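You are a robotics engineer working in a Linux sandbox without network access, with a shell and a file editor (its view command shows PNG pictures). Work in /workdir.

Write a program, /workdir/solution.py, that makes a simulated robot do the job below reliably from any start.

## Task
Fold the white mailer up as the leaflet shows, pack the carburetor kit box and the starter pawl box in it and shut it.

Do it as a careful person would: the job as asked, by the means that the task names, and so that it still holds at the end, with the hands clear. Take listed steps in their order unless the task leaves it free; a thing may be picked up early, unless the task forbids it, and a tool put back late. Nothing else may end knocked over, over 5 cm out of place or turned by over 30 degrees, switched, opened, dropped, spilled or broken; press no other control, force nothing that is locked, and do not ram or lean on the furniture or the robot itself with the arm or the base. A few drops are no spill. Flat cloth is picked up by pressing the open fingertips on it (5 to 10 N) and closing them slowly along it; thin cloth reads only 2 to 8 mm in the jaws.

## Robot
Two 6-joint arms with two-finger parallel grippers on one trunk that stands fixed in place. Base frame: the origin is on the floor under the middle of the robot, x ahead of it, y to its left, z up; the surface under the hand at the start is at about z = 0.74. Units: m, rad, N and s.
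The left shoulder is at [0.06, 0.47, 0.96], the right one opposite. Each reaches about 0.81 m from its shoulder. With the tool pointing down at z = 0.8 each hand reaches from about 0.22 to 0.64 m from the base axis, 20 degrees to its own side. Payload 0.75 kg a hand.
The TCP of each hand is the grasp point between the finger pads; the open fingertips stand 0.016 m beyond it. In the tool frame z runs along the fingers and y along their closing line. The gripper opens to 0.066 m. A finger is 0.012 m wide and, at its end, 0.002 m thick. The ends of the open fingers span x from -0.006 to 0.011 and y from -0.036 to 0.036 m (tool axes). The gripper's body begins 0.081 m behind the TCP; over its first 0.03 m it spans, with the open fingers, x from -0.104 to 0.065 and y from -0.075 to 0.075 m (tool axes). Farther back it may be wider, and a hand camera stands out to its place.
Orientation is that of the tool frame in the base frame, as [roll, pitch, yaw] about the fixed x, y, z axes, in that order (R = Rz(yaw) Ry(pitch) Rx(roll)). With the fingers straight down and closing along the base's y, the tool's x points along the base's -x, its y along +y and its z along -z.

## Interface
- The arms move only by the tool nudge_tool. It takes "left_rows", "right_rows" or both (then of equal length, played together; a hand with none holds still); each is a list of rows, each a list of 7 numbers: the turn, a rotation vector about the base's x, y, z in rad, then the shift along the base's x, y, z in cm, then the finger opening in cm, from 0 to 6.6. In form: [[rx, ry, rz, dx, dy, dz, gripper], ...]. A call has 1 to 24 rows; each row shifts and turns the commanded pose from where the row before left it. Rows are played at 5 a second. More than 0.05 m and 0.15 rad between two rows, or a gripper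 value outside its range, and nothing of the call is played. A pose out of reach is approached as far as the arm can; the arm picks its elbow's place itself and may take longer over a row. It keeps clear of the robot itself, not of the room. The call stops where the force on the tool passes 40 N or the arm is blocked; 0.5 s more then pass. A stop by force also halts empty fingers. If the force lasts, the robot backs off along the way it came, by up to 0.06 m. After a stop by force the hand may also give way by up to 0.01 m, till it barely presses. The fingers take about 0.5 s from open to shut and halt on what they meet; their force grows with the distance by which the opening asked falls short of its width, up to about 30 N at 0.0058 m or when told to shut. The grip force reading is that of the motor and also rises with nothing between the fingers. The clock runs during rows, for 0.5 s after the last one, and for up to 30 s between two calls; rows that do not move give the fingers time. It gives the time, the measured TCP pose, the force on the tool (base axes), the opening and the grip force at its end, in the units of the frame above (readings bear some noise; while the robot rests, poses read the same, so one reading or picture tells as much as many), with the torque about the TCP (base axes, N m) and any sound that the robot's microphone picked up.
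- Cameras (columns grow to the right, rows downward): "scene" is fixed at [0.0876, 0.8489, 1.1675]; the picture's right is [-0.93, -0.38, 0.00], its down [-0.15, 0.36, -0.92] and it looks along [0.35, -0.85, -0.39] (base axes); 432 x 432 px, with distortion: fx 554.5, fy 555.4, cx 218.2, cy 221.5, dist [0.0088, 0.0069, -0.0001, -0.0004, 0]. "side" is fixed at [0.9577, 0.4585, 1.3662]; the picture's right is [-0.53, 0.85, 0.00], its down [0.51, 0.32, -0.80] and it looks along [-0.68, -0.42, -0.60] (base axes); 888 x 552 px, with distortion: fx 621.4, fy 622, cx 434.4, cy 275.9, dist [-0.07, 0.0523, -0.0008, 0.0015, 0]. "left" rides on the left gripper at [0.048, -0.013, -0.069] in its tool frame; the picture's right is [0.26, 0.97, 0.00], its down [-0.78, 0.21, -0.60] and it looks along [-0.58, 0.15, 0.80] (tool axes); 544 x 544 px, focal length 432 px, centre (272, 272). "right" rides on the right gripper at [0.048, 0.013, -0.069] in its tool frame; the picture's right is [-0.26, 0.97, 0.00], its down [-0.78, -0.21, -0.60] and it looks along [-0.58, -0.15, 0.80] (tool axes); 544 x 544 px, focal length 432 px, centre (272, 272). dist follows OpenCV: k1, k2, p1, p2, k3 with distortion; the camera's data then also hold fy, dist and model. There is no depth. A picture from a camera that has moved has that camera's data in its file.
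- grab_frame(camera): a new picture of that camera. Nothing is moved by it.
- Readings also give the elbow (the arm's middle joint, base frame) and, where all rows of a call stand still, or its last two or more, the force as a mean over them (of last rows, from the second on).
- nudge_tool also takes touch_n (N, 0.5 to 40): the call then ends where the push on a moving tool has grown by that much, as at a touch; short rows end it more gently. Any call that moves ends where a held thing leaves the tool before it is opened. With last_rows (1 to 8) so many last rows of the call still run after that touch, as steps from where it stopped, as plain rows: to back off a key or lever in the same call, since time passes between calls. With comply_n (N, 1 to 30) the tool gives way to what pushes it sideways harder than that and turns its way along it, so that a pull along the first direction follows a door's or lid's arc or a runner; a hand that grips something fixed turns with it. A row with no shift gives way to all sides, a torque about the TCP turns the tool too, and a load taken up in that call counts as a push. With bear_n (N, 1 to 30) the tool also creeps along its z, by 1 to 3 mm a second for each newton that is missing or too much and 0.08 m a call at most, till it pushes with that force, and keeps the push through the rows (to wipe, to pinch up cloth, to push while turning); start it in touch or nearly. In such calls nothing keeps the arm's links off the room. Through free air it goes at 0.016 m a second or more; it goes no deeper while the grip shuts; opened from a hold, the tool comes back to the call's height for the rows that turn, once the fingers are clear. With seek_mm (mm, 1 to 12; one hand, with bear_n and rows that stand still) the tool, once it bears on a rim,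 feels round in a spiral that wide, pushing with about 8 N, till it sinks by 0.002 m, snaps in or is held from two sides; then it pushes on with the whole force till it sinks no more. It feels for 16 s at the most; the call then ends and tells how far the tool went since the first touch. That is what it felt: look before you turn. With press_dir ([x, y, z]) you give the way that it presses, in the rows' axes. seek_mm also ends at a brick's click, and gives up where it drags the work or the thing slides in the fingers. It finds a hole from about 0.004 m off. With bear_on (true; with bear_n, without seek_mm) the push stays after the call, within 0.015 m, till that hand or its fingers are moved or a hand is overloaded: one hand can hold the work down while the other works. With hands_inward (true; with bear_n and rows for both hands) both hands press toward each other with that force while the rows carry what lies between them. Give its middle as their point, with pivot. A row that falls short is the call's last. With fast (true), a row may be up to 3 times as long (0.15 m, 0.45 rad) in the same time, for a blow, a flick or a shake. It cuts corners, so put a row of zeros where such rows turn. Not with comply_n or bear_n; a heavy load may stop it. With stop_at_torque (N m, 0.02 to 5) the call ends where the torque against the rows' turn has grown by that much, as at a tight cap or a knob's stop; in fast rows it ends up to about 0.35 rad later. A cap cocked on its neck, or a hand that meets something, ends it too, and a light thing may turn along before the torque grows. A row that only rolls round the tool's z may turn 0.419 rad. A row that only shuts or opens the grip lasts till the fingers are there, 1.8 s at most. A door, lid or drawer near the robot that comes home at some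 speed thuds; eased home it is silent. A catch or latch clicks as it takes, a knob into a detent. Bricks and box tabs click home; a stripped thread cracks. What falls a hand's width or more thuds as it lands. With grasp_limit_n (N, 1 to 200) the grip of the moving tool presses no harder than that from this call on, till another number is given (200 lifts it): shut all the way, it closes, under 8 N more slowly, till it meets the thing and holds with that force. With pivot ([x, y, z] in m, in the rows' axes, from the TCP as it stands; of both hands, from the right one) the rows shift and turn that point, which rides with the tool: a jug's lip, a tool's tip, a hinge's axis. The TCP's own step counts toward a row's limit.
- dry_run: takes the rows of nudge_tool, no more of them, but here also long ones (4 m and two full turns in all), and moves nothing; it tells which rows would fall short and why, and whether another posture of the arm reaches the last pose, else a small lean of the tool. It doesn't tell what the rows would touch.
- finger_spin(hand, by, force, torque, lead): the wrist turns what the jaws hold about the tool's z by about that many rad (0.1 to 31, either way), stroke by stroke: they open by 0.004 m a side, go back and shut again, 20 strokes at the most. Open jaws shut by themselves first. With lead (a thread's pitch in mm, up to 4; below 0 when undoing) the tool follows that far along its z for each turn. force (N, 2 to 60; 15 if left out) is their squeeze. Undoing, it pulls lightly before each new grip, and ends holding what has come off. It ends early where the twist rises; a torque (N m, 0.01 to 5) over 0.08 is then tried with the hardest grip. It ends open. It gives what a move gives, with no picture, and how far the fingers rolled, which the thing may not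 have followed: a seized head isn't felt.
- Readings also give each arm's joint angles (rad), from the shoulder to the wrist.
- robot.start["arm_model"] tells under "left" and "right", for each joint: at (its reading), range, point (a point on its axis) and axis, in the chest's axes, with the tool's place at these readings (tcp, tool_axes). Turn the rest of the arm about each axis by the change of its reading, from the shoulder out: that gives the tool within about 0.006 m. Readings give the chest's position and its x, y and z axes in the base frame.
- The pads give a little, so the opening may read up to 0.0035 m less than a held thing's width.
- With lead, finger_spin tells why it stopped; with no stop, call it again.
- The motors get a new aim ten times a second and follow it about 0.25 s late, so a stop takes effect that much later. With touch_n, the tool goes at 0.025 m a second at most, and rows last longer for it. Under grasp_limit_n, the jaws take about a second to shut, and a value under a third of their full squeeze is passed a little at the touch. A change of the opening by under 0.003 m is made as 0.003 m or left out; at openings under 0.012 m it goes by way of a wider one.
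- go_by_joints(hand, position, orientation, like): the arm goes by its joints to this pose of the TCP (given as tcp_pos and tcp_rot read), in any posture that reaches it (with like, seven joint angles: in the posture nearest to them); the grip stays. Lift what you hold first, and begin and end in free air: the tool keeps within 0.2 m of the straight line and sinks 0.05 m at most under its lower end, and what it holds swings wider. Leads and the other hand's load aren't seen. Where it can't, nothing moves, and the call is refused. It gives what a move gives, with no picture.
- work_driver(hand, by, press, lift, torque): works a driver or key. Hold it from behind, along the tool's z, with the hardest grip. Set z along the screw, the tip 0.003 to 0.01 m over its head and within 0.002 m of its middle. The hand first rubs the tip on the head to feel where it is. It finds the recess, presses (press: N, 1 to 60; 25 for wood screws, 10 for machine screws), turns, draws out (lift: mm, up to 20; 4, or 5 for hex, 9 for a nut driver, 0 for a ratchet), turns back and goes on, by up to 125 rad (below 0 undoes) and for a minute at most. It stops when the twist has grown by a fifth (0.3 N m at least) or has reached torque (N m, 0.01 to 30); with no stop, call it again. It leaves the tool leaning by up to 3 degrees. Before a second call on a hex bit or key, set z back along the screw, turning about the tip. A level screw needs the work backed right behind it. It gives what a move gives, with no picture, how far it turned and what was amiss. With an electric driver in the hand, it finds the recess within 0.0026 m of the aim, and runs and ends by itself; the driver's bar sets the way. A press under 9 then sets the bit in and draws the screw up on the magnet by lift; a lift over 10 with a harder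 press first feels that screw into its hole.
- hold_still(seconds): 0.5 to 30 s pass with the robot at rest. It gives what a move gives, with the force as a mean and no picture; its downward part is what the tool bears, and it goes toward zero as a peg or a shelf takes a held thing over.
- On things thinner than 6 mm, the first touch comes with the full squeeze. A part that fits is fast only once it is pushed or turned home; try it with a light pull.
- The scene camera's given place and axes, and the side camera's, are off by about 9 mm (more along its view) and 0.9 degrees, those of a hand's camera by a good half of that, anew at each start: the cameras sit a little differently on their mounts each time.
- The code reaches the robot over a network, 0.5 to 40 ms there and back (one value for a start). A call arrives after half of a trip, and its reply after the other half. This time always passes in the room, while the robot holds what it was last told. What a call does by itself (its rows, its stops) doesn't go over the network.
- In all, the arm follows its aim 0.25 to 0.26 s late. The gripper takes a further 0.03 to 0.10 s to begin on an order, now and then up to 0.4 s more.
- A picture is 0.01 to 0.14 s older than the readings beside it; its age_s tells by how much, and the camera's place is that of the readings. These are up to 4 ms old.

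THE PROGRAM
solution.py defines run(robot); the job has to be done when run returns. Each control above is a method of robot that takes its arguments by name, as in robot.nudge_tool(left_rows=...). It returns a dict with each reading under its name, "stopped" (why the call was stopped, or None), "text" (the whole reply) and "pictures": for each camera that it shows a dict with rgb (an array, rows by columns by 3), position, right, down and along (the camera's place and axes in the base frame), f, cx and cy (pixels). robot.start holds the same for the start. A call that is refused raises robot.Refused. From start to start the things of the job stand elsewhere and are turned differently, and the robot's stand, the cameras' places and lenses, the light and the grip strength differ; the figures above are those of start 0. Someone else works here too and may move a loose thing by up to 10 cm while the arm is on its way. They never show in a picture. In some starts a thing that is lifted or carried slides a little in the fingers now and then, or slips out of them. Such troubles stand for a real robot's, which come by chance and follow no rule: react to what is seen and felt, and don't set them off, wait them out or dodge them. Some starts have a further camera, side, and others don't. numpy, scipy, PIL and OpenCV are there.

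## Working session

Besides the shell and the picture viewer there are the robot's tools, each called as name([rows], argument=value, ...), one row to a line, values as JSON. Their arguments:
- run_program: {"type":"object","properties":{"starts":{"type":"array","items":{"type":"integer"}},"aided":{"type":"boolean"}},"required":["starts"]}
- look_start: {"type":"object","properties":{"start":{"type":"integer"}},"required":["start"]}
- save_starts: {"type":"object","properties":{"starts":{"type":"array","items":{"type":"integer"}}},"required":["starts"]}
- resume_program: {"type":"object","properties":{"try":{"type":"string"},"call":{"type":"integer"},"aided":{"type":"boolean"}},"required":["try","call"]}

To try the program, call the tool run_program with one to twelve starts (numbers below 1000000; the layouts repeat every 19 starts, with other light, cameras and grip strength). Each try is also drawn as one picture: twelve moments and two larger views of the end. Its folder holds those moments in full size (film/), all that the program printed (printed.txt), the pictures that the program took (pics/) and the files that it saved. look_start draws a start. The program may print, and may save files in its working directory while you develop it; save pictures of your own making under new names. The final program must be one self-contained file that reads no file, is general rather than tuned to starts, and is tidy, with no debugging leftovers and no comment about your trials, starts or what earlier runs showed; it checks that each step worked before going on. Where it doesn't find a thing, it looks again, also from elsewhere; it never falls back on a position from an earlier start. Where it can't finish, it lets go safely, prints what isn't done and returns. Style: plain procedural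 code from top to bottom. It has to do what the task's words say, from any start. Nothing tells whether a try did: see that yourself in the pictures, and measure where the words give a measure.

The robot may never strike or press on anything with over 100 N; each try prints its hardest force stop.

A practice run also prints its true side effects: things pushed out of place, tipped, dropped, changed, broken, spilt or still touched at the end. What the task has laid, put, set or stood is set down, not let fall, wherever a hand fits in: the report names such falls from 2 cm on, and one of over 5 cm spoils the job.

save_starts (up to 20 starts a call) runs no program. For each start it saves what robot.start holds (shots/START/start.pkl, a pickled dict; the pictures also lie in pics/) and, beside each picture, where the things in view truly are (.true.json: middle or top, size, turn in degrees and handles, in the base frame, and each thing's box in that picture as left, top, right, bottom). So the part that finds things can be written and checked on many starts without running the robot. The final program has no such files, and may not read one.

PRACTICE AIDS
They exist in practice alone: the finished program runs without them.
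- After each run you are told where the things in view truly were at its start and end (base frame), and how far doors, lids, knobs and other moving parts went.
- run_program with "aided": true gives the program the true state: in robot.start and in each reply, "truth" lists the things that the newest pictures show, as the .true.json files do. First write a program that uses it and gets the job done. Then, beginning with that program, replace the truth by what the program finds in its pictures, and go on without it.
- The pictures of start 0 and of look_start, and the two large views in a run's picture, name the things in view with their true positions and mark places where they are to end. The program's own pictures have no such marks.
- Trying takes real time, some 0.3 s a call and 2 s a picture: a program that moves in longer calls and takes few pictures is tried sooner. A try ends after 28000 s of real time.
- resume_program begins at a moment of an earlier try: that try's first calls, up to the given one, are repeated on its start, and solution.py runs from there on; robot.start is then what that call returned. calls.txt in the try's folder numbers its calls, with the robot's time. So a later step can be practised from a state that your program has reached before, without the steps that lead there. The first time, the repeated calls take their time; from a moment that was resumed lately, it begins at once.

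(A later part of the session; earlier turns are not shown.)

```bash
cd /workdir; cat src/f_fold.py
```

```text
# ---------------------------------------------------------------- hands on the mailer

def spot(hand, point, axes, finger=0.0):
    """A pose given for the mailer's right side, mirrored for the left hand.

    The point (mm) lies by finger from the middle of the jaws, along their closing line.
    """
    point = np.array(point, float) - axes[:, 1] * finger
    if hand == "left":
        point, axes = point * [-1, 1, 1], np.diag([-1, 1, 1]) @ axes @ np.diag([1, -1, 1])
    return pose_at(point, axes)


def raised(pose, height):
    return pose[0] + EZ * height / 1000, pose[1]


def drawn_back(pose, distance):
    return pose[0] - pose[1][:, 2] * distance / 1000, pose[1]


def lifted(pose, height):
    """Off a pressed place: straight up at first, then along a steep tool's own axis."""
    return drawn_back(raised(pose, 6), height - 6) if pose[1][2, 2] < -0.86 else raised(pose, height)


def touch_down(hand, pose):
    """Lower the hand to this pose, and on until it is held up. How much higher (mm) that was."""
    move(free=True, **{hand: lifted(pose, 20)})
    move(step=5, free=True, **{hand: lifted(pose, 12)})
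    move(step=5, **{hand: raised(pose, 6)})
    lag = min((tip(hand)[0] - pose[0])[2] * 1000 - 6, 2)
    for depth in (3.5, 6, 8.5, 11):
        move(step=4, **{hand: raised(pose, -depth)})
        height = (tip(hand)[0] - pose[0])[2] * 1000
        if height + depth > max(lag, 0) + 3:
            break
    return height


def hold_down(hand, x, y, axes, opening, force=12.0, height=40, z=4):
    """Press the card down with both fingertips."""
    pose = spot(hand, (x, y, z), axes)
    fly(hand, lifted(pose, height), opening)
    pose = ARM[hand]["held"] = raised(pose, touch_down(hand, pose))
    move(step=4, **{hand: pressed(hand, pose, -EZ * force)})


def hold_floor(hand, x, y, lean, force=18.0):
    """Hold the mailer by its floor, leaning away from the back wall."""
    hold_down(hand, x, y, turn(EX, lean) @ tilted(180, 0, -90), OPEN, force)


def let_go(hand, height=45):
    """Lift a hand that held the mailer down."""
    move(step=20, **{hand: [lifted(ARM[hand]["held"], 8), lifted(ARM[hand]["held"], height)]})


def pry(hand, edge, spin, radius, height, force):
    """Set one open finger on the table against a panel's side edge, push, and draw the edge up.

    Gives the height (mm) at which the table was felt.
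    """
    def at_edge(depth, z):
        return spot(hand, (edge[0] - depth, edge[1], z), tilted(180, 10, spin), -OPEN / 2 * np.sign(spin))

    fly(hand, at_edge(-6, 40), OPEN)
    table = touch_down(hand, at_edge(-6, 0))
    way = unit(at_edge(1, 0)[0] - at_edge(0, 0)[0])
    push = (pressed(hand, at_edge(0, 0), way * force)[0] - at_edge(0, 0)[0]) @ way * 1000
    move(step=3, **{hand: [at_edge(-4, table - 2)] + [at_edge(push, table - 1.5)] * 3})
    trace(("in", round(push)), hand)
    arc = [at_edge(push * (1 - 0.5 * t * t) + radius - np.sqrt(radius ** 2 - (t * height) ** 2), t * height)
           for t in (0.25, 0.5, 0.75, 1)]
    move(step=2, **{hand: arc})
    trace("up", hand)
    move(step=8, **{hand: [at_edge(-12, height), at_edge(-12, height + 25)]})
    return table


def on_arc(x, hinge, radius, angle, behind=1.4):
    """A point on the outer face of a wall that turns about the level line Y = hinge."""
    c, s = np.cos(np.radians(angle)), np.sin(np.radians(angle))
    return np.array([x, hinge + np.sign(hinge) * (radius * c + behind * s), 1.4 + radius * s - behind * c])


def start_wall(hand, end):
    """Bend an ear of the front (end -1) or back wall (1) up, slide a finger on under the wall, and lift that."""
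    def under(angle, out=0.0):
        axes = tilted(180, np.interp(angle, [6, 92], [57, 74]), 90 - max(end, 0) * 0.45 * max(angle - 20, 0))
        point = on_arc(72 + out, 51.5 * end, 55, angle, 1.4 + 3 * np.sin(np.radians(angle)))
        return spot(hand, point, axes, -OPEN / 2)

    hold_floor(OTHER[hand], *((22, -12, 7) if end > 0 else (30, 4, 16)))
    table = pry(hand, (131.5, 72 if end > 0 else -88), 90 * end, 46.5, 33, 6.5)
    fly(hand, raised(under(3, 75), 30))
    move(free=True, step=10, **{hand: raised(under(3, 75), table + 4)})
    settle(hand)
    move(step=6, **{hand: [raised(under(angle, out), table + spare)
                           for angle, out, spare in ((3, 30, 3.5), (4, 14, 2), (7, 0, 1))]})
    trace("under", hand)
    move(step=6, **{hand: [under(angle) for angle in (18, 30, 45, 60, 75, 90, 100)]})
    dwell(3)
    trace("lift", hand)
    move(step=10, **{hand: [under(70), under(46), under(44, 75), raised(under(44, 75), 40)]})
    wall = "back" if end > 0 else "front"
    NOW["folds"].update({wall: 47, "%s %s ear" % (hand, wall): 22})
    let_go(OTHER[hand])
    trace("out", hand)


def bend_wall(hand, on_wall, end, first, last):
    """Push a wall round its crease until the fingertips have come to the last angle, and keep it there a while.

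    Each aim lies beyond the wall by as much as the soft arm fell short of the one before.
    """
    lead = np.zeros(3)
    for angle in [*np.linspace(first, last - 8, 7), *np.arange(last - 4, last + 16, 2)]:
        pose = on_wall(angle)
        if not move(step=6, **{hand: (pose[0] + lead, pose[1])}):
            raise Stuck("the %s hand was held up" % hand)
        _, y, z = in_mailer(tip(hand)[0])
        if np.degrees(np.arctan2(z - 1.4, y * end - 51.5)) > last - 1:
            break
        if angle < last - 6:
            lead += pose[0] - tip(hand)[0]
            lead *= 0.02 / max(0.02, np.linalg.norm(lead))
    dwell(4)
    trace(("flat", angle), hand)


def hold_side(hand):
    """Hold the mailer by a side that still lies flat."""
    hold_down(hand, 146, 0, tilted(180, 38, 0), OPEN, 22)


def flatten_back():
    """Fold the back wall far down over the floor by its lid, so that it springs back to upright."""
    def on_lid(angle, out=0.0):
        slope = np.radians(angle + np.interp(angle, [34, 125, 150], [0, 6, 0]))
        up = np.interp(angle, [105, 150], [32, -6])
        point = on_arc(55, 51.5, 69.2, angle, 0) + rot(EX * slope) @ [0, up, -4]
        axes = tilted(np.interp(angle, [90, 150], [195, 180]), np.interp(angle, [35, 60, 90, 150], [77, 82, 70, 42]), 0)
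        return spot("right", point - unit(axes[:, 2] * [1, 1, 0]) * out, axes)

    first = min(NOW["folds"]["back"] - 6, 70)
    hold_side("left")
    fly("right", raised(on_lid(first, 95), 15), 0)
    move(free=True, step=10, right=on_lid(first, 95))
    move(step=10, right=on_lid(first))
    bend_wall("right", on_lid, 1, first + 14, 146 if first < 60 else 151)
    move(step=12, right=[on_lid(angle) for angle in (145, 130, 110, 90, 76)] + [on_lid(74, 80)])
    NOW["folds"].update({"back": 89, "lid": 2, "left back ear": -28, "right back ear": -28})
    let_go("left")
    trace("out", "right")


def flatten_front():
    """Fold the front wall far down over the floor, so that it springs back to upright."""
    def on_front(angle):
        axes = turn(EX, np.interp(angle, [50, 150], [5, 24])) @ tilted(180, 0, -90)
        radius, behind = np.interp(angle, [40, 60, 140], [64, 58, 54]), np.interp(angle, [40, 90, 175], [12, 7, 3])
        return spot("right", on_arc(-15, -51.5, radius, angle, behind), axes)

    first = min(NOW["folds"]["front"] - 12, 60)
    hold_side("left")
    start = on_front(first)
    start = (start[0] + at(0, -14, 0) - at(0, 0, 0), start[1])
    fly("right", raised(start, 30), 0)
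    move(free=True, step=10, right=start)
    bend_wall("right", on_front, -1, first + 4, 152 if first < 55 else 156)
    move(step=10, right=[on_front(angle) for angle in (140, 120, 100, 75)] + [raised(on_front(68), 70)])
    NOW["folds"].update({"front": 89, "left front ear": -20, "right front ear": -20})
    let_go("left")
    trace("out", "right")


def on_panel(name, folds, x, y, behind):
    """A point (mm, in the mailer's frame) behind a panel, with these folds changed, and the way to push it on."""
    R, t = panel_frames(np.zeros(3), {**NOW["folds"], **folds})[name]
    return R @ [x, y, -behind] + (t - EZ * TABLE) * 1000, R[:, 2]


def stage_of(hand, point, axes, finger, opening, force):
    """One finger (+1 or -1 along the closing line) at a point, pushing with a force given in the mailer's frame."""
    return (spot(hand, point, axes, finger * opening / 2), float(opening),
            rot(EZ * NOW["place"][2]) @ (force * np.array([-SIDE[hand], 1, 1])))


def sweep(hand, stages, most=0.016):
    """Push through (pose, opening, force) stages, aiming beyond each by as much as the arm fell short of the last."""
    lead = np.zeros(3)
    for pose, opening, force in stages:
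        aim = pressed(hand, pose, force)
        if not move(step=6, grips={hand: opening}, **{hand: (aim[0] + lead, pose[1])}):
            raise Stuck("the %s hand was held up" % hand)
        lead = 0.5 * lead + 0.7 * (pose[0] - tip(hand)[0])
        lead *= most / max(most, np.linalg.norm(lead))
        trace(round(opening), hand)


def fold_ear(hand, end):
    """Sweep an ear in with one finger, then pinch it flat on its wall, so that it springs back to square."""
    wall = "back" if end > 0 else "front"
    ear = "right %s ear" % wall

    def stage(angle, reach, behind, spare, force):
        height = np.interp(angle, [45, 100], [13, 33 if end > 0 else 24])
        axes = tilted(177, np.interp(angle, [45, 100], [50, 66])) if end > 0 else tilted(184, 46)
        point, way = on_panel(ear, {ear: angle}, 85 + reach, (51 + height) * end, behind)
        point[2] = height
        opening = (on_panel(wall, {}, 60, (51 + height) * end, spare)[0] - point)[1] * end
        return stage_of(hand, point, axes, end, np.clip(opening, 14 * (angle < 170), OPEN), way * force)

    first, stand = min(NOW["folds"]["%s %s ear" % (hand, wall)], 80), NOW["folds"][wall]
    hold_floor(OTHER[hand], 20, 2, 15, 22)
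    start, opening, _ = stage(first - 8, 34, 22 if first < 30 else 12, 18 * (first > 30), 0)
    fly(hand, drawn_back(start, 50), opening)
    move(free=True, **{hand: start})
    rows = ((-10, 36, 10, 18, 2), (15, 36, 6, 18, 3), (45, 36, 4, 18, 3), (75, 35, 3, 18, 2.5),
            (100, 34, 3, 10, 2.5), (125, 33, 3, 4, 2), (150, 31, 3, 2, 1))
    sweep(hand, [stage(*row) for row in rows if row[0] > first])
    move(step=6, grips={hand: 0}, **{hand: stage(178, 30, 3, 2, 0)[0]})
    dwell(3)
    trace("pinch", hand)
    NOW["folds"][wall] = 91  # let go from the inner side, the wall rests more upright
    for pose, opening, _ in (stage(140, 33, 5, 1.4, 0), stage(92, 38, 8, 1.4, 0), stage(92, 38, 8, 16, 0)):
        move(step=8, grips={hand: opening}, **{hand: pose})
        trace(round(opening), hand)
    move(**{hand: drawn_back(pose, 60)})
    NOW["folds"].update({wall: max(stand, 86), "%s %s ear" % (hand, wall): 98})
    let_go(OTHER[hand], 90)
    trace("out", hand)


def on_side(hand, rise, roll, reach, axes, finger, opening, force, y=-17):
    """A stage on a side's inner half, with the outer half risen and the inner one rolled by these angles.

    With no opening given, the other finger backs the outer half.
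    """
    folds = {"right outer": rise, "right top": roll / 2, "right inner": roll / 2}
    point, way = on_panel("right inner", folds, 164.1 + reach, y, 1.4)
    if opening is None:
        opening = np.clip(90 + np.interp(roll, [90, 150], [12, 1]) - point[0], 0, OPEN)
    return stage_of(hand, point, axes, finger, opening, way * force)


def front_grip(hand, x=45, y=-101, tilt=22):
    """The pose for pinching the front wall from above."""
    return spot(hand, on_panel("front", {}, x, y, 0)[0], turn(EX, 90 - NOW["folds"]["front"]) @ tilted(180, tilt, 0))


def take_front(hand):
    """Pinch the raised front wall."""
    pose = front_grip(hand)
    fly(hand, raised(pose, 40), 40)
    move(free=True, step=10, **{hand: pose})
    grip(options={"grasp_limit_n": 200}, **{hand: 0})
    trace(gap(hand), hand)
    ARM[hand]["held"] = pose


def leave_front(hand):
    """Set the pinched front wall upright and let it go."""
    stand = NOW["folds"]["front"]
    NOW["folds"]["front"] = 91
    move(step=6, **{hand: [ARM[hand]["held"], front_grip(hand)]})
    grip(**{hand: 30})
    move(**{hand: raised(front_grip(hand), 45)})
    NOW["folds"]["front"] = stand


def raise_side(hand):
    """Tip the mailer up by its front wall, put a finger under a side, and push that up and over against the ears."""
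    def stage(rise, roll, reach, tilt, force):
        return on_side(hand, rise, roll, reach, tilted(180, tilt, 90), -1, OPEN, force)

    def tipped(degrees):
        R, hinge = turn(at(1000, 0, 0) - at(0, 0, 0), -degrees), at(0, 51.5, 0)
        return hinge + R @ (held[0] - hinge), R @ held[1]

    holder = OTHER[hand]
    take_front(holder)
    held = ARM[holder]["held"]
    fly(hand, raised(stage(2, 0, 88, 50, 0)[0], 30), OPEN)
    move(free=True, step=10, **{hand: stage(2, 0, 88, 50, 0)[0]})
    move(step=8, **{holder: [tipped(9), tipped(18)]})
    trace("tipped", holder, hand)
    move(step=8, **{hand: stage(2, 0, 52, 50, 0)[0]})
    trace("under", hand)
    move(step=6, **{holder: [tipped(9), held, pressed(holder, held, -EZ * 9)],
                    hand: [stage(rise, 0, 52, 51, 0)[0] for rise in (5, 8, 10)]})
    trace("down", holder, hand)
    rows = ((28, 0, 52, 52, 1), (48, 0, 50, 55, 1.5), (70, 0, 50, 58, 1.5), (90, 3, 50, 60, 2),
            (92, 25, 50, 60, 4), (92, 50, 50, 60, 4), (92, 70, 50, 63, 3.5))
    sweep(hand, [stage(*row) for row in rows])
    dwell(2)
    back = [stage(*row)[0] for row in ((92, 40, 52, 60, 0), (70, 25, 55, 60, 0), (42, 22, 55, 58, 0))]
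    move(step=12, **{hand: back + [drawn_back(back[-1], 50)]})
    NOW["folds"].update({hand + " outer": 48, hand + " top": 29, hand + " inner": 2})
    leave_front(holder)
    trace("out", hand)


def hold_astride(hand):
    """Hold the mailer with the fingers on both sides of a side's crease."""
    hold_down(hand, 94, 3, turn(EX, 16) @ tilted(180, -3, -90), OPEN, 24, 90)


def lock_side(hand):
    """Roll a raised side's inner half down over the ears, and pinch the two halves till the tab drops into its slot."""
    def axes(tilt):
        return turn(EX, 16) @ tilted(180, tilt, -90)

    def stage(rise, roll, reach, tilt, opening, force):
        return on_side(hand, rise, roll, reach, axes(tilt), -1, opening, force, y=0)

    def on_outer(rise, spare, force):
        point, way = on_panel("right outer", {"right outer": rise}, 88.2 + np.interp(rise, [52, 91], [64, 52]), 0, 1.4)
        return stage_of(hand, point + EX * spare, axes(19), 1, OPEN, way * force)

    hold_astride(OTHER[hand])
    if NOW["folds"][hand + " top"] + NOW["folds"][hand + " inner"] < 58:
        start = stage(38, 20, 52, 12, OPEN, 0)[0]
        fly(hand, (start[0] + (spot(hand, (12, 0, 0), axes(0))[0] - at(0, 0, 0)), start[1]), OPEN)
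        rows = ((62, 30, 52, 15, OPEN, 1.5), (88, 36, 52, 18, OPEN, 2), (92, 55, 48, 18, OPEN, 3),
                (92, 76, 45, 16, OPEN, 3.5), (92, 98, 48, 14, None, 3))
        sweep(hand, [stage(*row) for row in rows])
    else:
        rise = NOW["folds"][hand + " outer"]
        start = on_outer(rise, 14, 0)[0]
        fly(hand, drawn_back(start, 50), OPEN)
        move(free=True, step=10, **{hand: start})
        sweep(hand, [on_outer(angle, 0, 2) for angle in (60, 70, 80, 91) if angle > rise])
    sweep(hand, [stage(91, 120, 52, 11, None, 3), stage(90, 145, 56, 8, None, 2)])
    clicks = NOW["clicks"]
    for force in (9, 9, 14, 14):
        move(step=6, grips={hand: 34}, options={"grasp_limit_n": 200}, **{hand: spot(hand, (74, 0, 11), axes(0))})
        move(step=2.5, grips={hand: 0}, **{hand: spot(hand, (82, 0, 16), axes(0))})
        trace(("pinch", gap(hand)), hand)
        if gap(hand) < 13:
            move(step=3, **{hand: pressed(hand, (tip(hand)[0], ARM[hand]["goal"][1]), -EZ * force)})
            for limit in (10, 6, 3, 2):
                grip(5, {"grasp_limit_n": limit}, **{hand: 0})
                trace((limit, gap(hand)), hand)
        if NOW["clicks"] > clicks:
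            break
    grip(3, {"grasp_limit_n": 200}, **{hand: 30})
    move(**{hand: drawn_back(spot(hand, (82, 0, 16), axes(0)), 85)})
    if NOW["clicks"] > clicks:
        top = spot(hand, (83, 0, 72), axes(0))
        move(grips={hand: 0}, **{hand: raised(top, 25)})
        top = raised(top, touch_down(hand, top))
        move(step=4, **{hand: pressed(hand, top, -EZ * 16)})
        trace("top", hand)
        move(**{hand: [raised(top, 10), raised(top, 50)]})
    angles = (90, 90, 90, 90, 90) if NOW["clicks"] > clicks else (52, 41, 68, 88, 88)
    NOW["folds"].update(zip([hand + part for part in (" outer", " top", " inner", " front ear", " back ear")], angles))
    let_go(OTHER[hand], 90)
    trace("out", hand)


def outline_points(place):
    """The corners of all panels in the base frame, with the mailer at that place."""
    return np.vstack([t + PANEL_POINTS[name] @ R.T for name, (R, t) in panel_frames(place, NOW["folds"]).items()])


def on_the_way(start, goal, share):
    """A place part of the way to another, turning about the blank's middle and keeping off the leaflet."""
    def middle(yaw):
        return np.array([-np.sin(yaw), np.cos(yaw), 0]) * 0.06

    yaw = start[2] + share * ((goal[2] - start[2] + np.pi) % (2 * np.pi) - np.pi)
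    place = (1 - share) * (start + middle(start[2])) + share * (goal + middle(goal[2])) - middle(yaw)
    place[2] = yaw
    x, _, z = outline_points(place).T
    return place - EX * max((x - NOW["leaflet"] - 0.3 * (z - TABLE)).max() + 0.005, 0)


def is_at(goal, distance=0.012, degrees=4.0):
    off = on_the_way(NOW["place"], goal, 1) - NOW["place"]
    return np.hypot(*off[:2]) < distance and abs(off[2]) < np.radians(degrees)


def drag(goal):
    """Slide the mailer toward a place under the pressing fingertips of both hands, as far as they can go."""
    def pressing(hand, place, point):
        return np.array([*place[:2], TABLE]) + rot(EZ * place[2]) @ point / 1000, tilted(65 * SIDE[hand], 0)

    def fits(hand, point):
        poses = [pressing(hand, place, point) for place in places]
        return (off_card(point) < -14 and (NOW["folds"].get("back", 0) < 10 or point[1] < 10)
                and all(reachable(hand, pose) and 0.24 < pose[0][0] < NOW["leaflet"] - 0.07 for pose in poses))

    start, pairs = NOW["place"], []
    for share in (1.4, 1, 0.75, 0.5, 0.35, 0.2, 0.1):
        places = [on_the_way(start, goal, share * t) for t in (0, 0.25, 0.5, 0.75, 1)]
        if abs(places[-1][2] - start[2]) > np.radians(56):
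            continue
        across = rot(-EZ * places[2][2]) @ EY * 100
        middles = sorted(lattice([-120, -60], [120, 160], 15), key=lambda p: np.hypot(p[0], p[1] - 25))
        pairs = ({hand: np.r_[middle, 4] + across * side for hand, side in SIDE.items()} for middle in middles)
        points = next((pair for pair in pairs if all(fits(hand, pair[hand]) for hand in SIDE)), None)
        if points:
            break
    else:
        raise Stuck("the hands do not reach the mailer")
    park(*SIDE)
    for hand in SIDE:
        fly(hand, raised(pressing(hand, start, points[hand]), 40), 0)
    for hand in SIDE:
        points[hand][2] += touch_down(hand, pressing(hand, start, points[hand]))
    lead = {hand: np.zeros(3) for hand in SIDE}
    for count, place in enumerate([start] + places[1:] + places[-1:]):
        poses = {hand: pressing(hand, place, points[hand]) for hand in SIDE}
        move(step=8, **{hand: (pressed(hand, poses[hand], -EZ * 9)[0] + lead[hand], poses[hand][1]) for hand in SIDE})
        for hand in SIDE:
            lag = (poses[hand][0] - tip(hand)[0]) * [1, 1, 0] * (count > 0)
            lead[hand] = np.clip(lead[hand] + 0.7 * lag, -0.015, 0.015)
    NOW["place"] = places[-1]
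    trace(("dragged", share), *SIDE)
    move(step=20, **{hand: [raised(poses[hand], height) for height in (10, 70)] for hand in SIDE})


def slide_by_wall(hand, place):
    """Take the raised front wall and slide the mailer to another place."""
    def on_wall():
        return front_grip(hand, 32, -98, 0)

    start = NOW["place"]
    park(OTHER[hand])
    fly(hand, drawn_back(on_wall(), 50), 40)
    move(free=True, step=10, **{hand: on_wall()})
    grip(**{hand: 0})
    trace(gap(hand), hand)
    poses = []
    for t in (0.25, 0.5, 0.75, 1):
        NOW["place"] = on_the_way(start, place, t)
        poses.append(on_wall())
    move(step=8, **{hand: poses})
    trace("slid", hand)
    grip(**{hand: 30})
    move(**{hand: drawn_back(on_wall(), 50)})
```

```bash
cd /workdir; cat src/g_pack.py src/h_job.py
```

```text
# ---------------------------------------------------------------- packing

SLOTS = {"carburetor kit box": -27, "starter pawl box": 33}  # where each lies along the floor, mm


def grasp_pose(box, yaw, lean):
    """Across the width of a box that lies with its length along yaw, the tool leaning toward its near end."""
    axes = rot(EZ * (yaw + np.pi / 2)) @ turn(EX, lean) @ tilted(180, 0, -90)
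    return np.array([*box["middle"][:2], TABLE + box["base"] + box["size"][2] - 0.0125]), axes


def gets_down(hand, pose, opening):
    """Whether a hand can come down to this pose by the table, clear of the mailer, the robot and the leaflet."""
    q, points = joints_for_tip(hand, pose), outline_points(NOW["place"])
    points = points[points[:, 2] > TABLE + 0.008]
    return (reachable(hand, pose) and reachable(hand, raised(pose, 50)) and q[4] > 0.3
            and np.all(clearances(hand, q, hand_blocks(hand, opening), points, np.zeros(len(points)))
                       > [0.002, -0.01, 0.008, -0.015]))


def best_grasp(box, leans):
    """(hand, yaw, lean) with which a hand reaches the box most easily, or None."""
    for lean in leans:
        choices = []
        for hand, side in SIDE.items():
            for yaw in (box["yaw"], box["yaw"] + np.pi):
                pose = grasp_pose(box, yaw, lean)
                if gets_down(hand, pose, OPEN):
                    choices.append((abs(joints_for_tip(hand, pose)[5]) - 20 * side * box["middle"][1], hand, yaw, lean))
        if choices:
            return min(choices)[1:]
    return None


def pick_up(name, hand, yaw, lean):
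    """Look at a small box once more from close above, take it lightly by its long sides and lift it."""
    box = NOW["boxes"][name]
    fly(hand, raised(grasp_pose(box, yaw, lean), 55), OPEN)
    settle(hand)
    seen = find_level_box(name, box["size"], box["base"], snap(hand), box["middle"], 0.02)
    twist = seen and (seen["yaw"] - yaw + np.pi / 2) % np.pi - np.pi / 2
    if not seen or np.linalg.norm(seen["middle"] - box["middle"]) > 0.02 or abs(twist) > 0.2:
        raise Stuck("the %s is no longer where it was seen" % name)
    trace(("hover", np.round((seen["middle"] - box["middle"]) * 1000, 1).tolist(), round(twist, 3)))
    grasp = grasp_pose(seen, yaw + twist, lean)
    move(free=True, **{hand: raised(grasp, 22)})
    settle(hand)
    move(step=8, **{hand: grasp})
    if tip(hand)[0][2] > grasp[0][2] + 0.007:
        raise Stuck("the fingers did not get down beside the %s" % name)
    grip(options={"grasp_limit_n": 10}, **{hand: 0})
    trace(gap(hand), hand)
    NOW.update(carrying=box, taken=(hand, grasp))
    check_hold(hand)
    move(step=12, **{hand: raised(grasp, 45)})
    check_hold(hand)


def check_hold(hand):
    if abs(gap(hand) + 1 - NOW["carrying"]["size"][1] * 1000) > 4:
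        raise Stuck("the box is not in the jaws")


def put_back():
    """Set a box that is still in the jaws down where it was taken; of one that slipped out, note where it fell."""
    box, (hand, grasp) = NOW["carrying"], NOW["taken"]
    if gap(hand) > 15 and np.linalg.norm((tip(hand)[0] - grasp[0])[:2]) > 0.02:
        try:
            move(step=10, **{hand: (np.r_[tip(hand)[0][:2], TABLE + 0.11], tip(hand)[1])})
            fly(hand, raised(grasp, 45))
        except Stuck as trouble:
            print("The box is set down where the hand is: %s." % trouble)
    below = tip(hand)[0][:2]
    if gap(hand) > 15:
        move(step=6, **{hand: (np.r_[below, grasp[0][2]], grasp[1])})
    box["middle"], NOW["carrying"] = np.r_[below, box["middle"][2]], None


def slide_in_jaws(name, hand, lean):
    """How far (m) the carried box's middle lies from where it was meant to in the jaws."""
    def pose_of(x):
        return meant + level @ x[:3], level @ rot(EY * x[3])

    size, (p, R) = NOW["carrying"]["size"], tip(hand)
    level = R @ grasp_pose(NOW["carrying"], 0, lean)[1].T
    meant, view = p + level[:, 2] * (0.0125 - size[2] / 2), edge_view(snap(hand))
    spread = np.array([0.004, 0.001, 0.003, 0.08])
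    x, share = max((fit_box(name, size, [view], np.array([along, 0, 0, 0]), spread, pose_of)
                    for along in np.linspace(-0.018, 0.018, 9)), key=lambda fit: fit[1] - 5 * abs(fit[0][0]))
    trace(("in jaws", np.round(x * 1000, 1).tolist(), round(share, 2)))
    return level @ x[:3] * (share > 0.45)


def release(hand, spare):
    """Open the jaws this much (mm) wider than the box that they hold."""
    box, NOW["carrying"] = NOW["carrying"], None
    grip(4, {"grasp_limit_n": 200}, **{hand: min(box["size"][1] * 1000 + spare, OPEN)})


def clearance(box, points):
    """How far (m) the nearest of these points lies from a small box, seen from above."""
    local = np.abs((points - box["middle"]) @ rot(EZ * box["yaw"]))[:, :2]
    return np.linalg.norm(np.maximum(local - box["size"][:2] / 2, 0), axis=1).min()


def work_area(goal):
    """Points where the mailer will pass on its way to the goal, and where the hands will work low over the table."""
    areas = [lattice([0.2, -0.31, 0], [0.485, 0.25, 0], 0.015), lattice([0.26, -0.36, 0], [0.39, 0.36, 0], 0.015)]
    return np.vstack(areas + [outline_points(on_the_way(NOW["place"], goal, t)) for t in np.linspace(0.1, 1, 19)])


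def slide_box(name):
    """Slide a small box under the pressing fingertips, toward the open table on its side."""
    box = NOW["boxes"][name]
    hand = "left" if box["middle"][1] > 0 else "right"
    start = box["middle"] + EZ * box["size"][2] / 2
    ways = [unit([0.42, 0.29 * SIDE[hand], start[2]] - start) * 0.06, EY * SIDE[hand] * 0.06]
    choices = ((way, tilted(heading(hand, start) + veer, tilt, spin)) for way in ways
               for tilt in (0, 18, 35) for veer in (180, 0, 90, -90) for spin in (0, 90, -90, 180))
    for way, axes in choices:
        if gets_down(hand, (start, axes), 0) and gets_down(hand, (start + way, axes), 0):
            break
    else:
        raise Stuck("the %s is out of reach" % name)
    park(OTHER[hand])
    fly(hand, lifted((start, axes), 40), 0)
    start = start + EZ * touch_down(hand, (start, axes)) / 1000
    move(step=6, **{hand: [pressed(hand, (p, axes), -EZ * 5) for p in (start, start + way)]})
    trace("slid", hand)
    box["middle"] = box["middle"] + way
    move(**{hand: [lifted((tip(hand)[0], axes), height) for height in (10, 50)]})


def set_aside(name, area):
    """Move a small box to the nearest spot that is clear of the work, or slide it to where a hand can take it."""
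    box = NOW["boxes"][name]
    grasp = best_grasp(box, (17, 32, 2))
    if grasp is None:
        slide_box(name)
        return
    hand, yaw, lean = grasp
    side = SIDE[hand]
    farthest = max(side * box["middle"][1], 0.29)
    others = [other["middle"] for other in NOW["boxes"].values() if other is not box]
    taken = np.vstack([outline_points(NOW["place"]), *others])
    spots = [dict(box, middle=np.array([x, y * side, TABLE + box["size"][2] / 2]), yaw=-side * np.pi / 2, base=0)
             for x, y in lattice([0.33, 0.2], [min(NOW["leaflet"] - 0.05, 0.55), farthest], 0.012)]
    spots = [s for s in spots if reachable(hand, raised(grasp_pose(s, s["yaw"], lean), 45))]
    if not spots:
        raise Stuck("there is no free spot for the %s" % name)
    goal = max(spots, key=lambda s: 5 * min(clearance(s, taken), 0.012) + min(clearance(s, area), 0.02)
               - 0.02 * np.linalg.norm(s["middle"] - box["middle"]))
    park(OTHER[hand])
    pick_up(name, hand, yaw, lean)
    pose = grasp_pose(goal, goal["yaw"], lean)
    fly(hand, raised(pose, 45))
    move(step=6, **{hand: raised(pose, -1)})
    release(hand, 20)
    NOW["boxes"][name] = goal
    trace(("aside", goal["middle"], clearance(goal, area)))
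    move(**{hand: raised(pose, 60)})


def lies_inside(box):
    return box is not None and box["base"] == 0 and np.all(np.abs(in_mailer(box["middle"])[:2]) < [62, 32])


def pack(name):
    """Lay a small box on the mailer's floor, its length from front to back, and see that it lies there."""
    def over_floor(y, height):
        return pose_at((x, y, rest + height), turn(EY, -4 * np.sign(x)) @ turn(EX, 17) @ tilted(180, 0, -90))

    box = look_for_box(name)
    if lies_inside(box):
        NOW["packed"].append(name)
        return
    if best_grasp(box, (17,)) is None:
        set_aside(name, outline_points(NOW["place"]))
        return
    x, rest = SLOTS[name], box["size"][2] * 1000 - 8.5
    if any(in_mailer(NOW["boxes"][other]["middle"])[0] * x > 0 for other in NOW["packed"]):
        x = -x
    hand, yaw, lean = best_grasp(box, (17,))
    park(OTHER[hand])
    pick_up(name, hand, yaw, lean)
    fly(hand, over_floor(-25, 100))
    move(free=True, step=10, **{hand: over_floor(1, 80)})
    settle(hand)
    check_hold(hand)
    y = 2 - in_mailer(at(0, 0, 0) + slide_in_jaws(name, hand, lean))[1]
    move(step=10, **{hand: [over_floor(y, 75), over_floor(y, 55), over_floor(y, 8)]})
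    move(step=3, **{hand: over_floor(y, -1)})
    trace(gap(hand), hand)
    if in_mailer(tip(hand)[0])[2] > rest + 10:
        raise Stuck("the %s did not get down to the mailer's floor" % name)
    release(hand, 7)
    NOW["boxes"][name] = dict(box, middle=at(x, 2, box["size"][2] * 500 + 3), yaw=NOW["place"][2] + np.pi / 2, base=0)
    move(step=12, **{hand: [over_floor(y, 30), over_floor(-3, 75)]})
    grip(**{hand: OPEN})
    seen = find_level_box(name, box["size"], 0, snap(hand), NOW["boxes"][name]["middle"], 0.02)
    if lies_inside(seen):
        NOW["boxes"][name] = seen
        NOW["packed"].append(name)
        trace(("laid", np.round(in_mailer(seen["middle"]), 1).tolist()))
    move(step=12, **{hand: over_floor(-25, 100)})
    trace("out", hand)


# ---------------------------------------------------------------- the lid

def hold_inside(hand):
    """Hold the mailer by its floor, with the fingers astride a locked side."""
    hold_down(hand, 96, 11, turn(EX, 25) @ tilted(180, -3, -90), OPEN, 24, 100)


def fold_flap(hand):
    """Take the tuck flap from the side and roll the hand about its crease."""
    def on_flap(angle, out=0.0):
        point, _ = on_panel("flap", {"flap": angle}, 55 + out, 220.1 + 42, 0)
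        return spot(hand, point, turn(EX, NOW["folds"]["lid"] + angle) @ tilted(180, 88, 180))

    hold_inside(OTHER[hand])
    fly(hand, on_flap(0, 60), 40)
    move(free=True, step=10, **{hand: on_flap(0)})
    grip(**{hand: 0})
    trace(gap(hand), hand)
    for angles in ((15, 30), (45, 60), (75, 90), (105, 120), (135, 150)):
        move(step=6, **{hand: [on_flap(angle) for angle in angles]})
        trace(gap(hand), hand)
    dwell(4)
    move(step=10, **{hand: [on_flap(angle) for angle in (130, 105, 80)]})
    grip(**{hand: 30})
    move(**{hand: on_flap(80, 70)})
    NOW["folds"]["flap"] = 80
    let_go(OTHER[hand], 100)
    trace("out", hand)


def fold_wing(hand):
    """Sweep a lid wing in with one finger, then pinch it flat on the lid, so that it springs back to square."""
    def stage(angle, reach, behind, spare, force):
        point, way = on_panel("right wing", {"right wing": angle}, 77 + reach, 172, behind)
        opening = (on_panel("lid", {}, 60, 172, spare)[0] - point)[1]
        return stage_of(hand, point, tilted(177, 76), 1, np.clip(opening, 14 * (angle < 170), OPEN), way * force)

    hold_inside(OTHER[hand])
    start, opening, _ = stage(-8, 46, 22, 0, 0)
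    fly(hand, drawn_back(start, 50), opening)
    move(free=True, **{hand: start})
    rows = ((15, 48, 6, 18, 3), (45, 48, 4, 18, 3), (75, 47, 3, 18, 2.5), (100, 46, 3, 10, 2.5),
            (125, 44, 3, 4, 2), (150, 40, 3, 2, 1))
    sweep(hand, [stage(*row) for row in rows])
    last = stage(178, 36, 3, 2, 0)
    move(step=6, grips={hand: 0}, **{hand: last[0]})
    dwell(3)
    trace("pinch", hand)
    for pose, opening, _ in (stage(140, 42, 5, 14, 0), stage(100, 50, 8, 18, 0)):
        move(step=10, grips={hand: opening}, **{hand: pose})
    move(**{hand: drawn_back(pose, 75)})
    NOW["folds"][hand + " wing"] = 98
    let_go(OTHER[hand], 100)
    trace("out", hand)


def shut_lid(hand):
    """Take the lid by its front crease, squeeze the flap in, and lead it down behind the front wall."""
    def stage(lid, flap, spare, along, down):
        folds = {"lid": lid, "flap": flap}
        on_lid, way = on_panel("lid", folds, 12, 220.1 - 24, 1.4 + spare)
        on_flap, _ = on_panel("flap", folds, 12, 220.1 + 24, 1.4 + spare)
        tilt = np.interp(lid, [10, 32, 50], [50, 26, 8])
        axes = turn(EX, NOW["folds"]["back"] + lid + flap / 2 - 180) @ tilted(180, tilt, 0)
        force = way * down + np.cross(EX, way) * along
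        return stage_of(hand, on_lid, axes, -1, np.linalg.norm(on_lid - on_flap), force)

    def on_top(lid, lean, opening, force):
        point, way = on_panel("lid", {"lid": lid}, 10, 220.1 - 22, 3)
        return stage_of(hand, point, turn(EX, lean) @ tilted(180, 8, 0), -1, opening, way * force)

    def push(stages):
        for pose, opening, force in stages:
            move(step=6, grips={hand: opening}, **{hand: (pressed(hand, pose, force)[0], pose[1])})
            trace(round(opening), hand)

    lid, flap = NOW["folds"]["lid"], NOW["folds"]["flap"]
    hold_down(OTHER[hand], 83, -12, tilted(180, 35, 180), 30, 18, z=75)
    start, opening, _ = stage(lid, flap, 8, 0, 0)
    fly(hand, drawn_back(start, 45), opening)
    move(free=True, step=10, **{hand: start})
    closing = [stage(max(angle, lid + 3), 120, 0, along, 3)
               for angle, along in ((18, 8), (32, 7), (45, 6), (57, 5), (70, 3))]
    push([stage(lid, 100, 0, 2, 0), stage(lid + 3, 118, 0, 6, 1), *closing, on_top(70, 30, 45, 3)])
    let_go(OTHER[hand])
    push([on_top(78, 15, OPEN, 4), on_top(88, 0, OPEN, 6), on_top(90, 0, OPEN, 15)])
    dwell(3)
    move(step=8, **{hand: [raised(on_top(90, 0, OPEN, 0)[0], height) for height in (10, 80)]})
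    NOW["folds"].update(lid=90, flap=88)
    trace("out", hand)


# ---------------------------------------------------------------- the job

BLANK_PLACE = np.array([0.37, 0.0, np.radians(-105)])  # where the front and back walls are folded
EAR_PLACE = np.array([0.385, 0.0, np.radians(-90)])  # where the ears are folded, well off the robot's platform
BOX_PLACE = np.array([0.36, 0.0, np.radians(-90)])  # where all the rest is done


def attempt(what, action, *arguments):
    """Do a step; where it gets stuck, let go and draw back."""
    trace(("STEP", what))
    try:
        action(*arguments)
    except Stuck as trouble:
        print("While trying to %s: %s." % (what, trouble))
        trace(("STUCK", str(trouble)))
        retreat()


def until(done, what, action, *arguments, tries=4, doubt=()):
    """Do a step and look at the result, again if need be, until it is seen to be done."""
    for _ in range(tries):
        if done():
            return
        attempt(what, action, *arguments)
        look(*doubt)
    if not done():
        raise Stuck("could not " + what)


def fold(name, least, action, *arguments, doubt=()):
    """Work on a crease until it is seen to rest beyond the least angle."""
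    until(lambda: NOW["folds"][name] > least, "fold the " + name, action, *arguments, doubt=(name, *doubt))


def straighten(place):
    until(lambda: is_at(place, 0.015, 5), "set the mailer straight", slide_by_wall, "right", place)


def make_room(goal):
    """Move the small boxes aside where they lie in the way of the work."""
    for name in SLOTS:
        area, least = work_area(goal), 0.008
        for _ in range(4):
            box = look_for_box(name)
            if clearance(box, area) >= least:
                break
            attempt("set the %s aside" % name, set_aside, name, area)
            if NOW["boxes"][name] is not box:
                least = min(least, clearance(NOW["boxes"][name], area) - 0.008)


def lay_out():
    """Find everything, calibrate, and bring the flat blank to where both hands can work on it."""
    find_blank()
    find_leaflet(calibrate(VIEWS[::2]))
    trace(("leaflet", NOW["leaflet"]))
    make_room(BLANK_PLACE)
    until(lambda: is_at(BLANK_PLACE), "slide the blank between the arms", drag, BLANK_PLACE, tries=12)
    park(*SIDE)
    calibrate(VIEWS)
    make_room(BLANK_PLACE)


def fold_walls():
    fold("back", 30, start_wall, "right", 1, doubt=["right back ear"])
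    until(lambda: is_at(BLANK_PLACE), "slide the blank between the arms", drag, BLANK_PLACE)
    fold("back", 83, flatten_back, doubt=["lid"])
    fold("front", 30, start_wall, "left", -1, doubt=["left front ear"])
    fold("front", 83, flatten_front)


def fold_ears():
    for hand in ("right", "left"):
        straighten(EAR_PLACE)
        fold(hand + " back ear", 85, fold_ear, hand, 1, doubt=["back"])
        fold(hand + " front ear", 85, fold_ear, hand, -1, doubt=["front"])


def fold_sides():
    """Raise and lock each side. A wall that leans outward is first set upright by its far ear."""
    for hand in ("right", "left"):
        straighten(BOX_PLACE)
        fold(hand + " outer", 30, raise_side, hand, doubt=[hand + " top"])
        for wall, end in (("back", 1), ("front", -1)):
            if NOW["folds"][wall] < 84 and NOW["folds"][OTHER[hand] + " outer"] < 20:
                attempt("set the %s wall upright" % wall, fold_ear, OTHER[hand], end)
                look(wall)
        fold(hand + " outer", 85, lock_side, hand, doubt=[hand + " top", hand + " inner"])


def pack_boxes():
    for name in SLOTS:
        until(lambda: name in NOW["packed"], "pack the " + name, pack, name, tries=6)


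def shut():
    fold("flap", 65, fold_flap, "right", doubt=["lid"])
    for hand in ("right", "left"):
        fold(hand + " wing", 88, fold_wing, hand, doubt=["lid"])
    straighten(BOX_PLACE)
    fold("lid", 85, shut_lid, "right", doubt=["flap"])


STAGES = {"laying the blank out": lay_out, "raising the front and back walls": fold_walls,
          "folding the ears in": fold_ears, "locking the side walls": fold_sides,
          "packing the two boxes": pack_boxes, "shutting the lid": shut}


def run(robot):
    begin(robot)
    left = list(STAGES)
    try:
        while left:
            STAGES[left[0]]()
            left.pop(0)
        print("The mailer is folded, packed and shut.")
    except Stuck as trouble:
        print("Stopped: %s. Not done: %s." % (trouble, "; ".join(left)))
        attempt("let go", retreat)
    attempt("draw the hands back", park, *SIDE)
```

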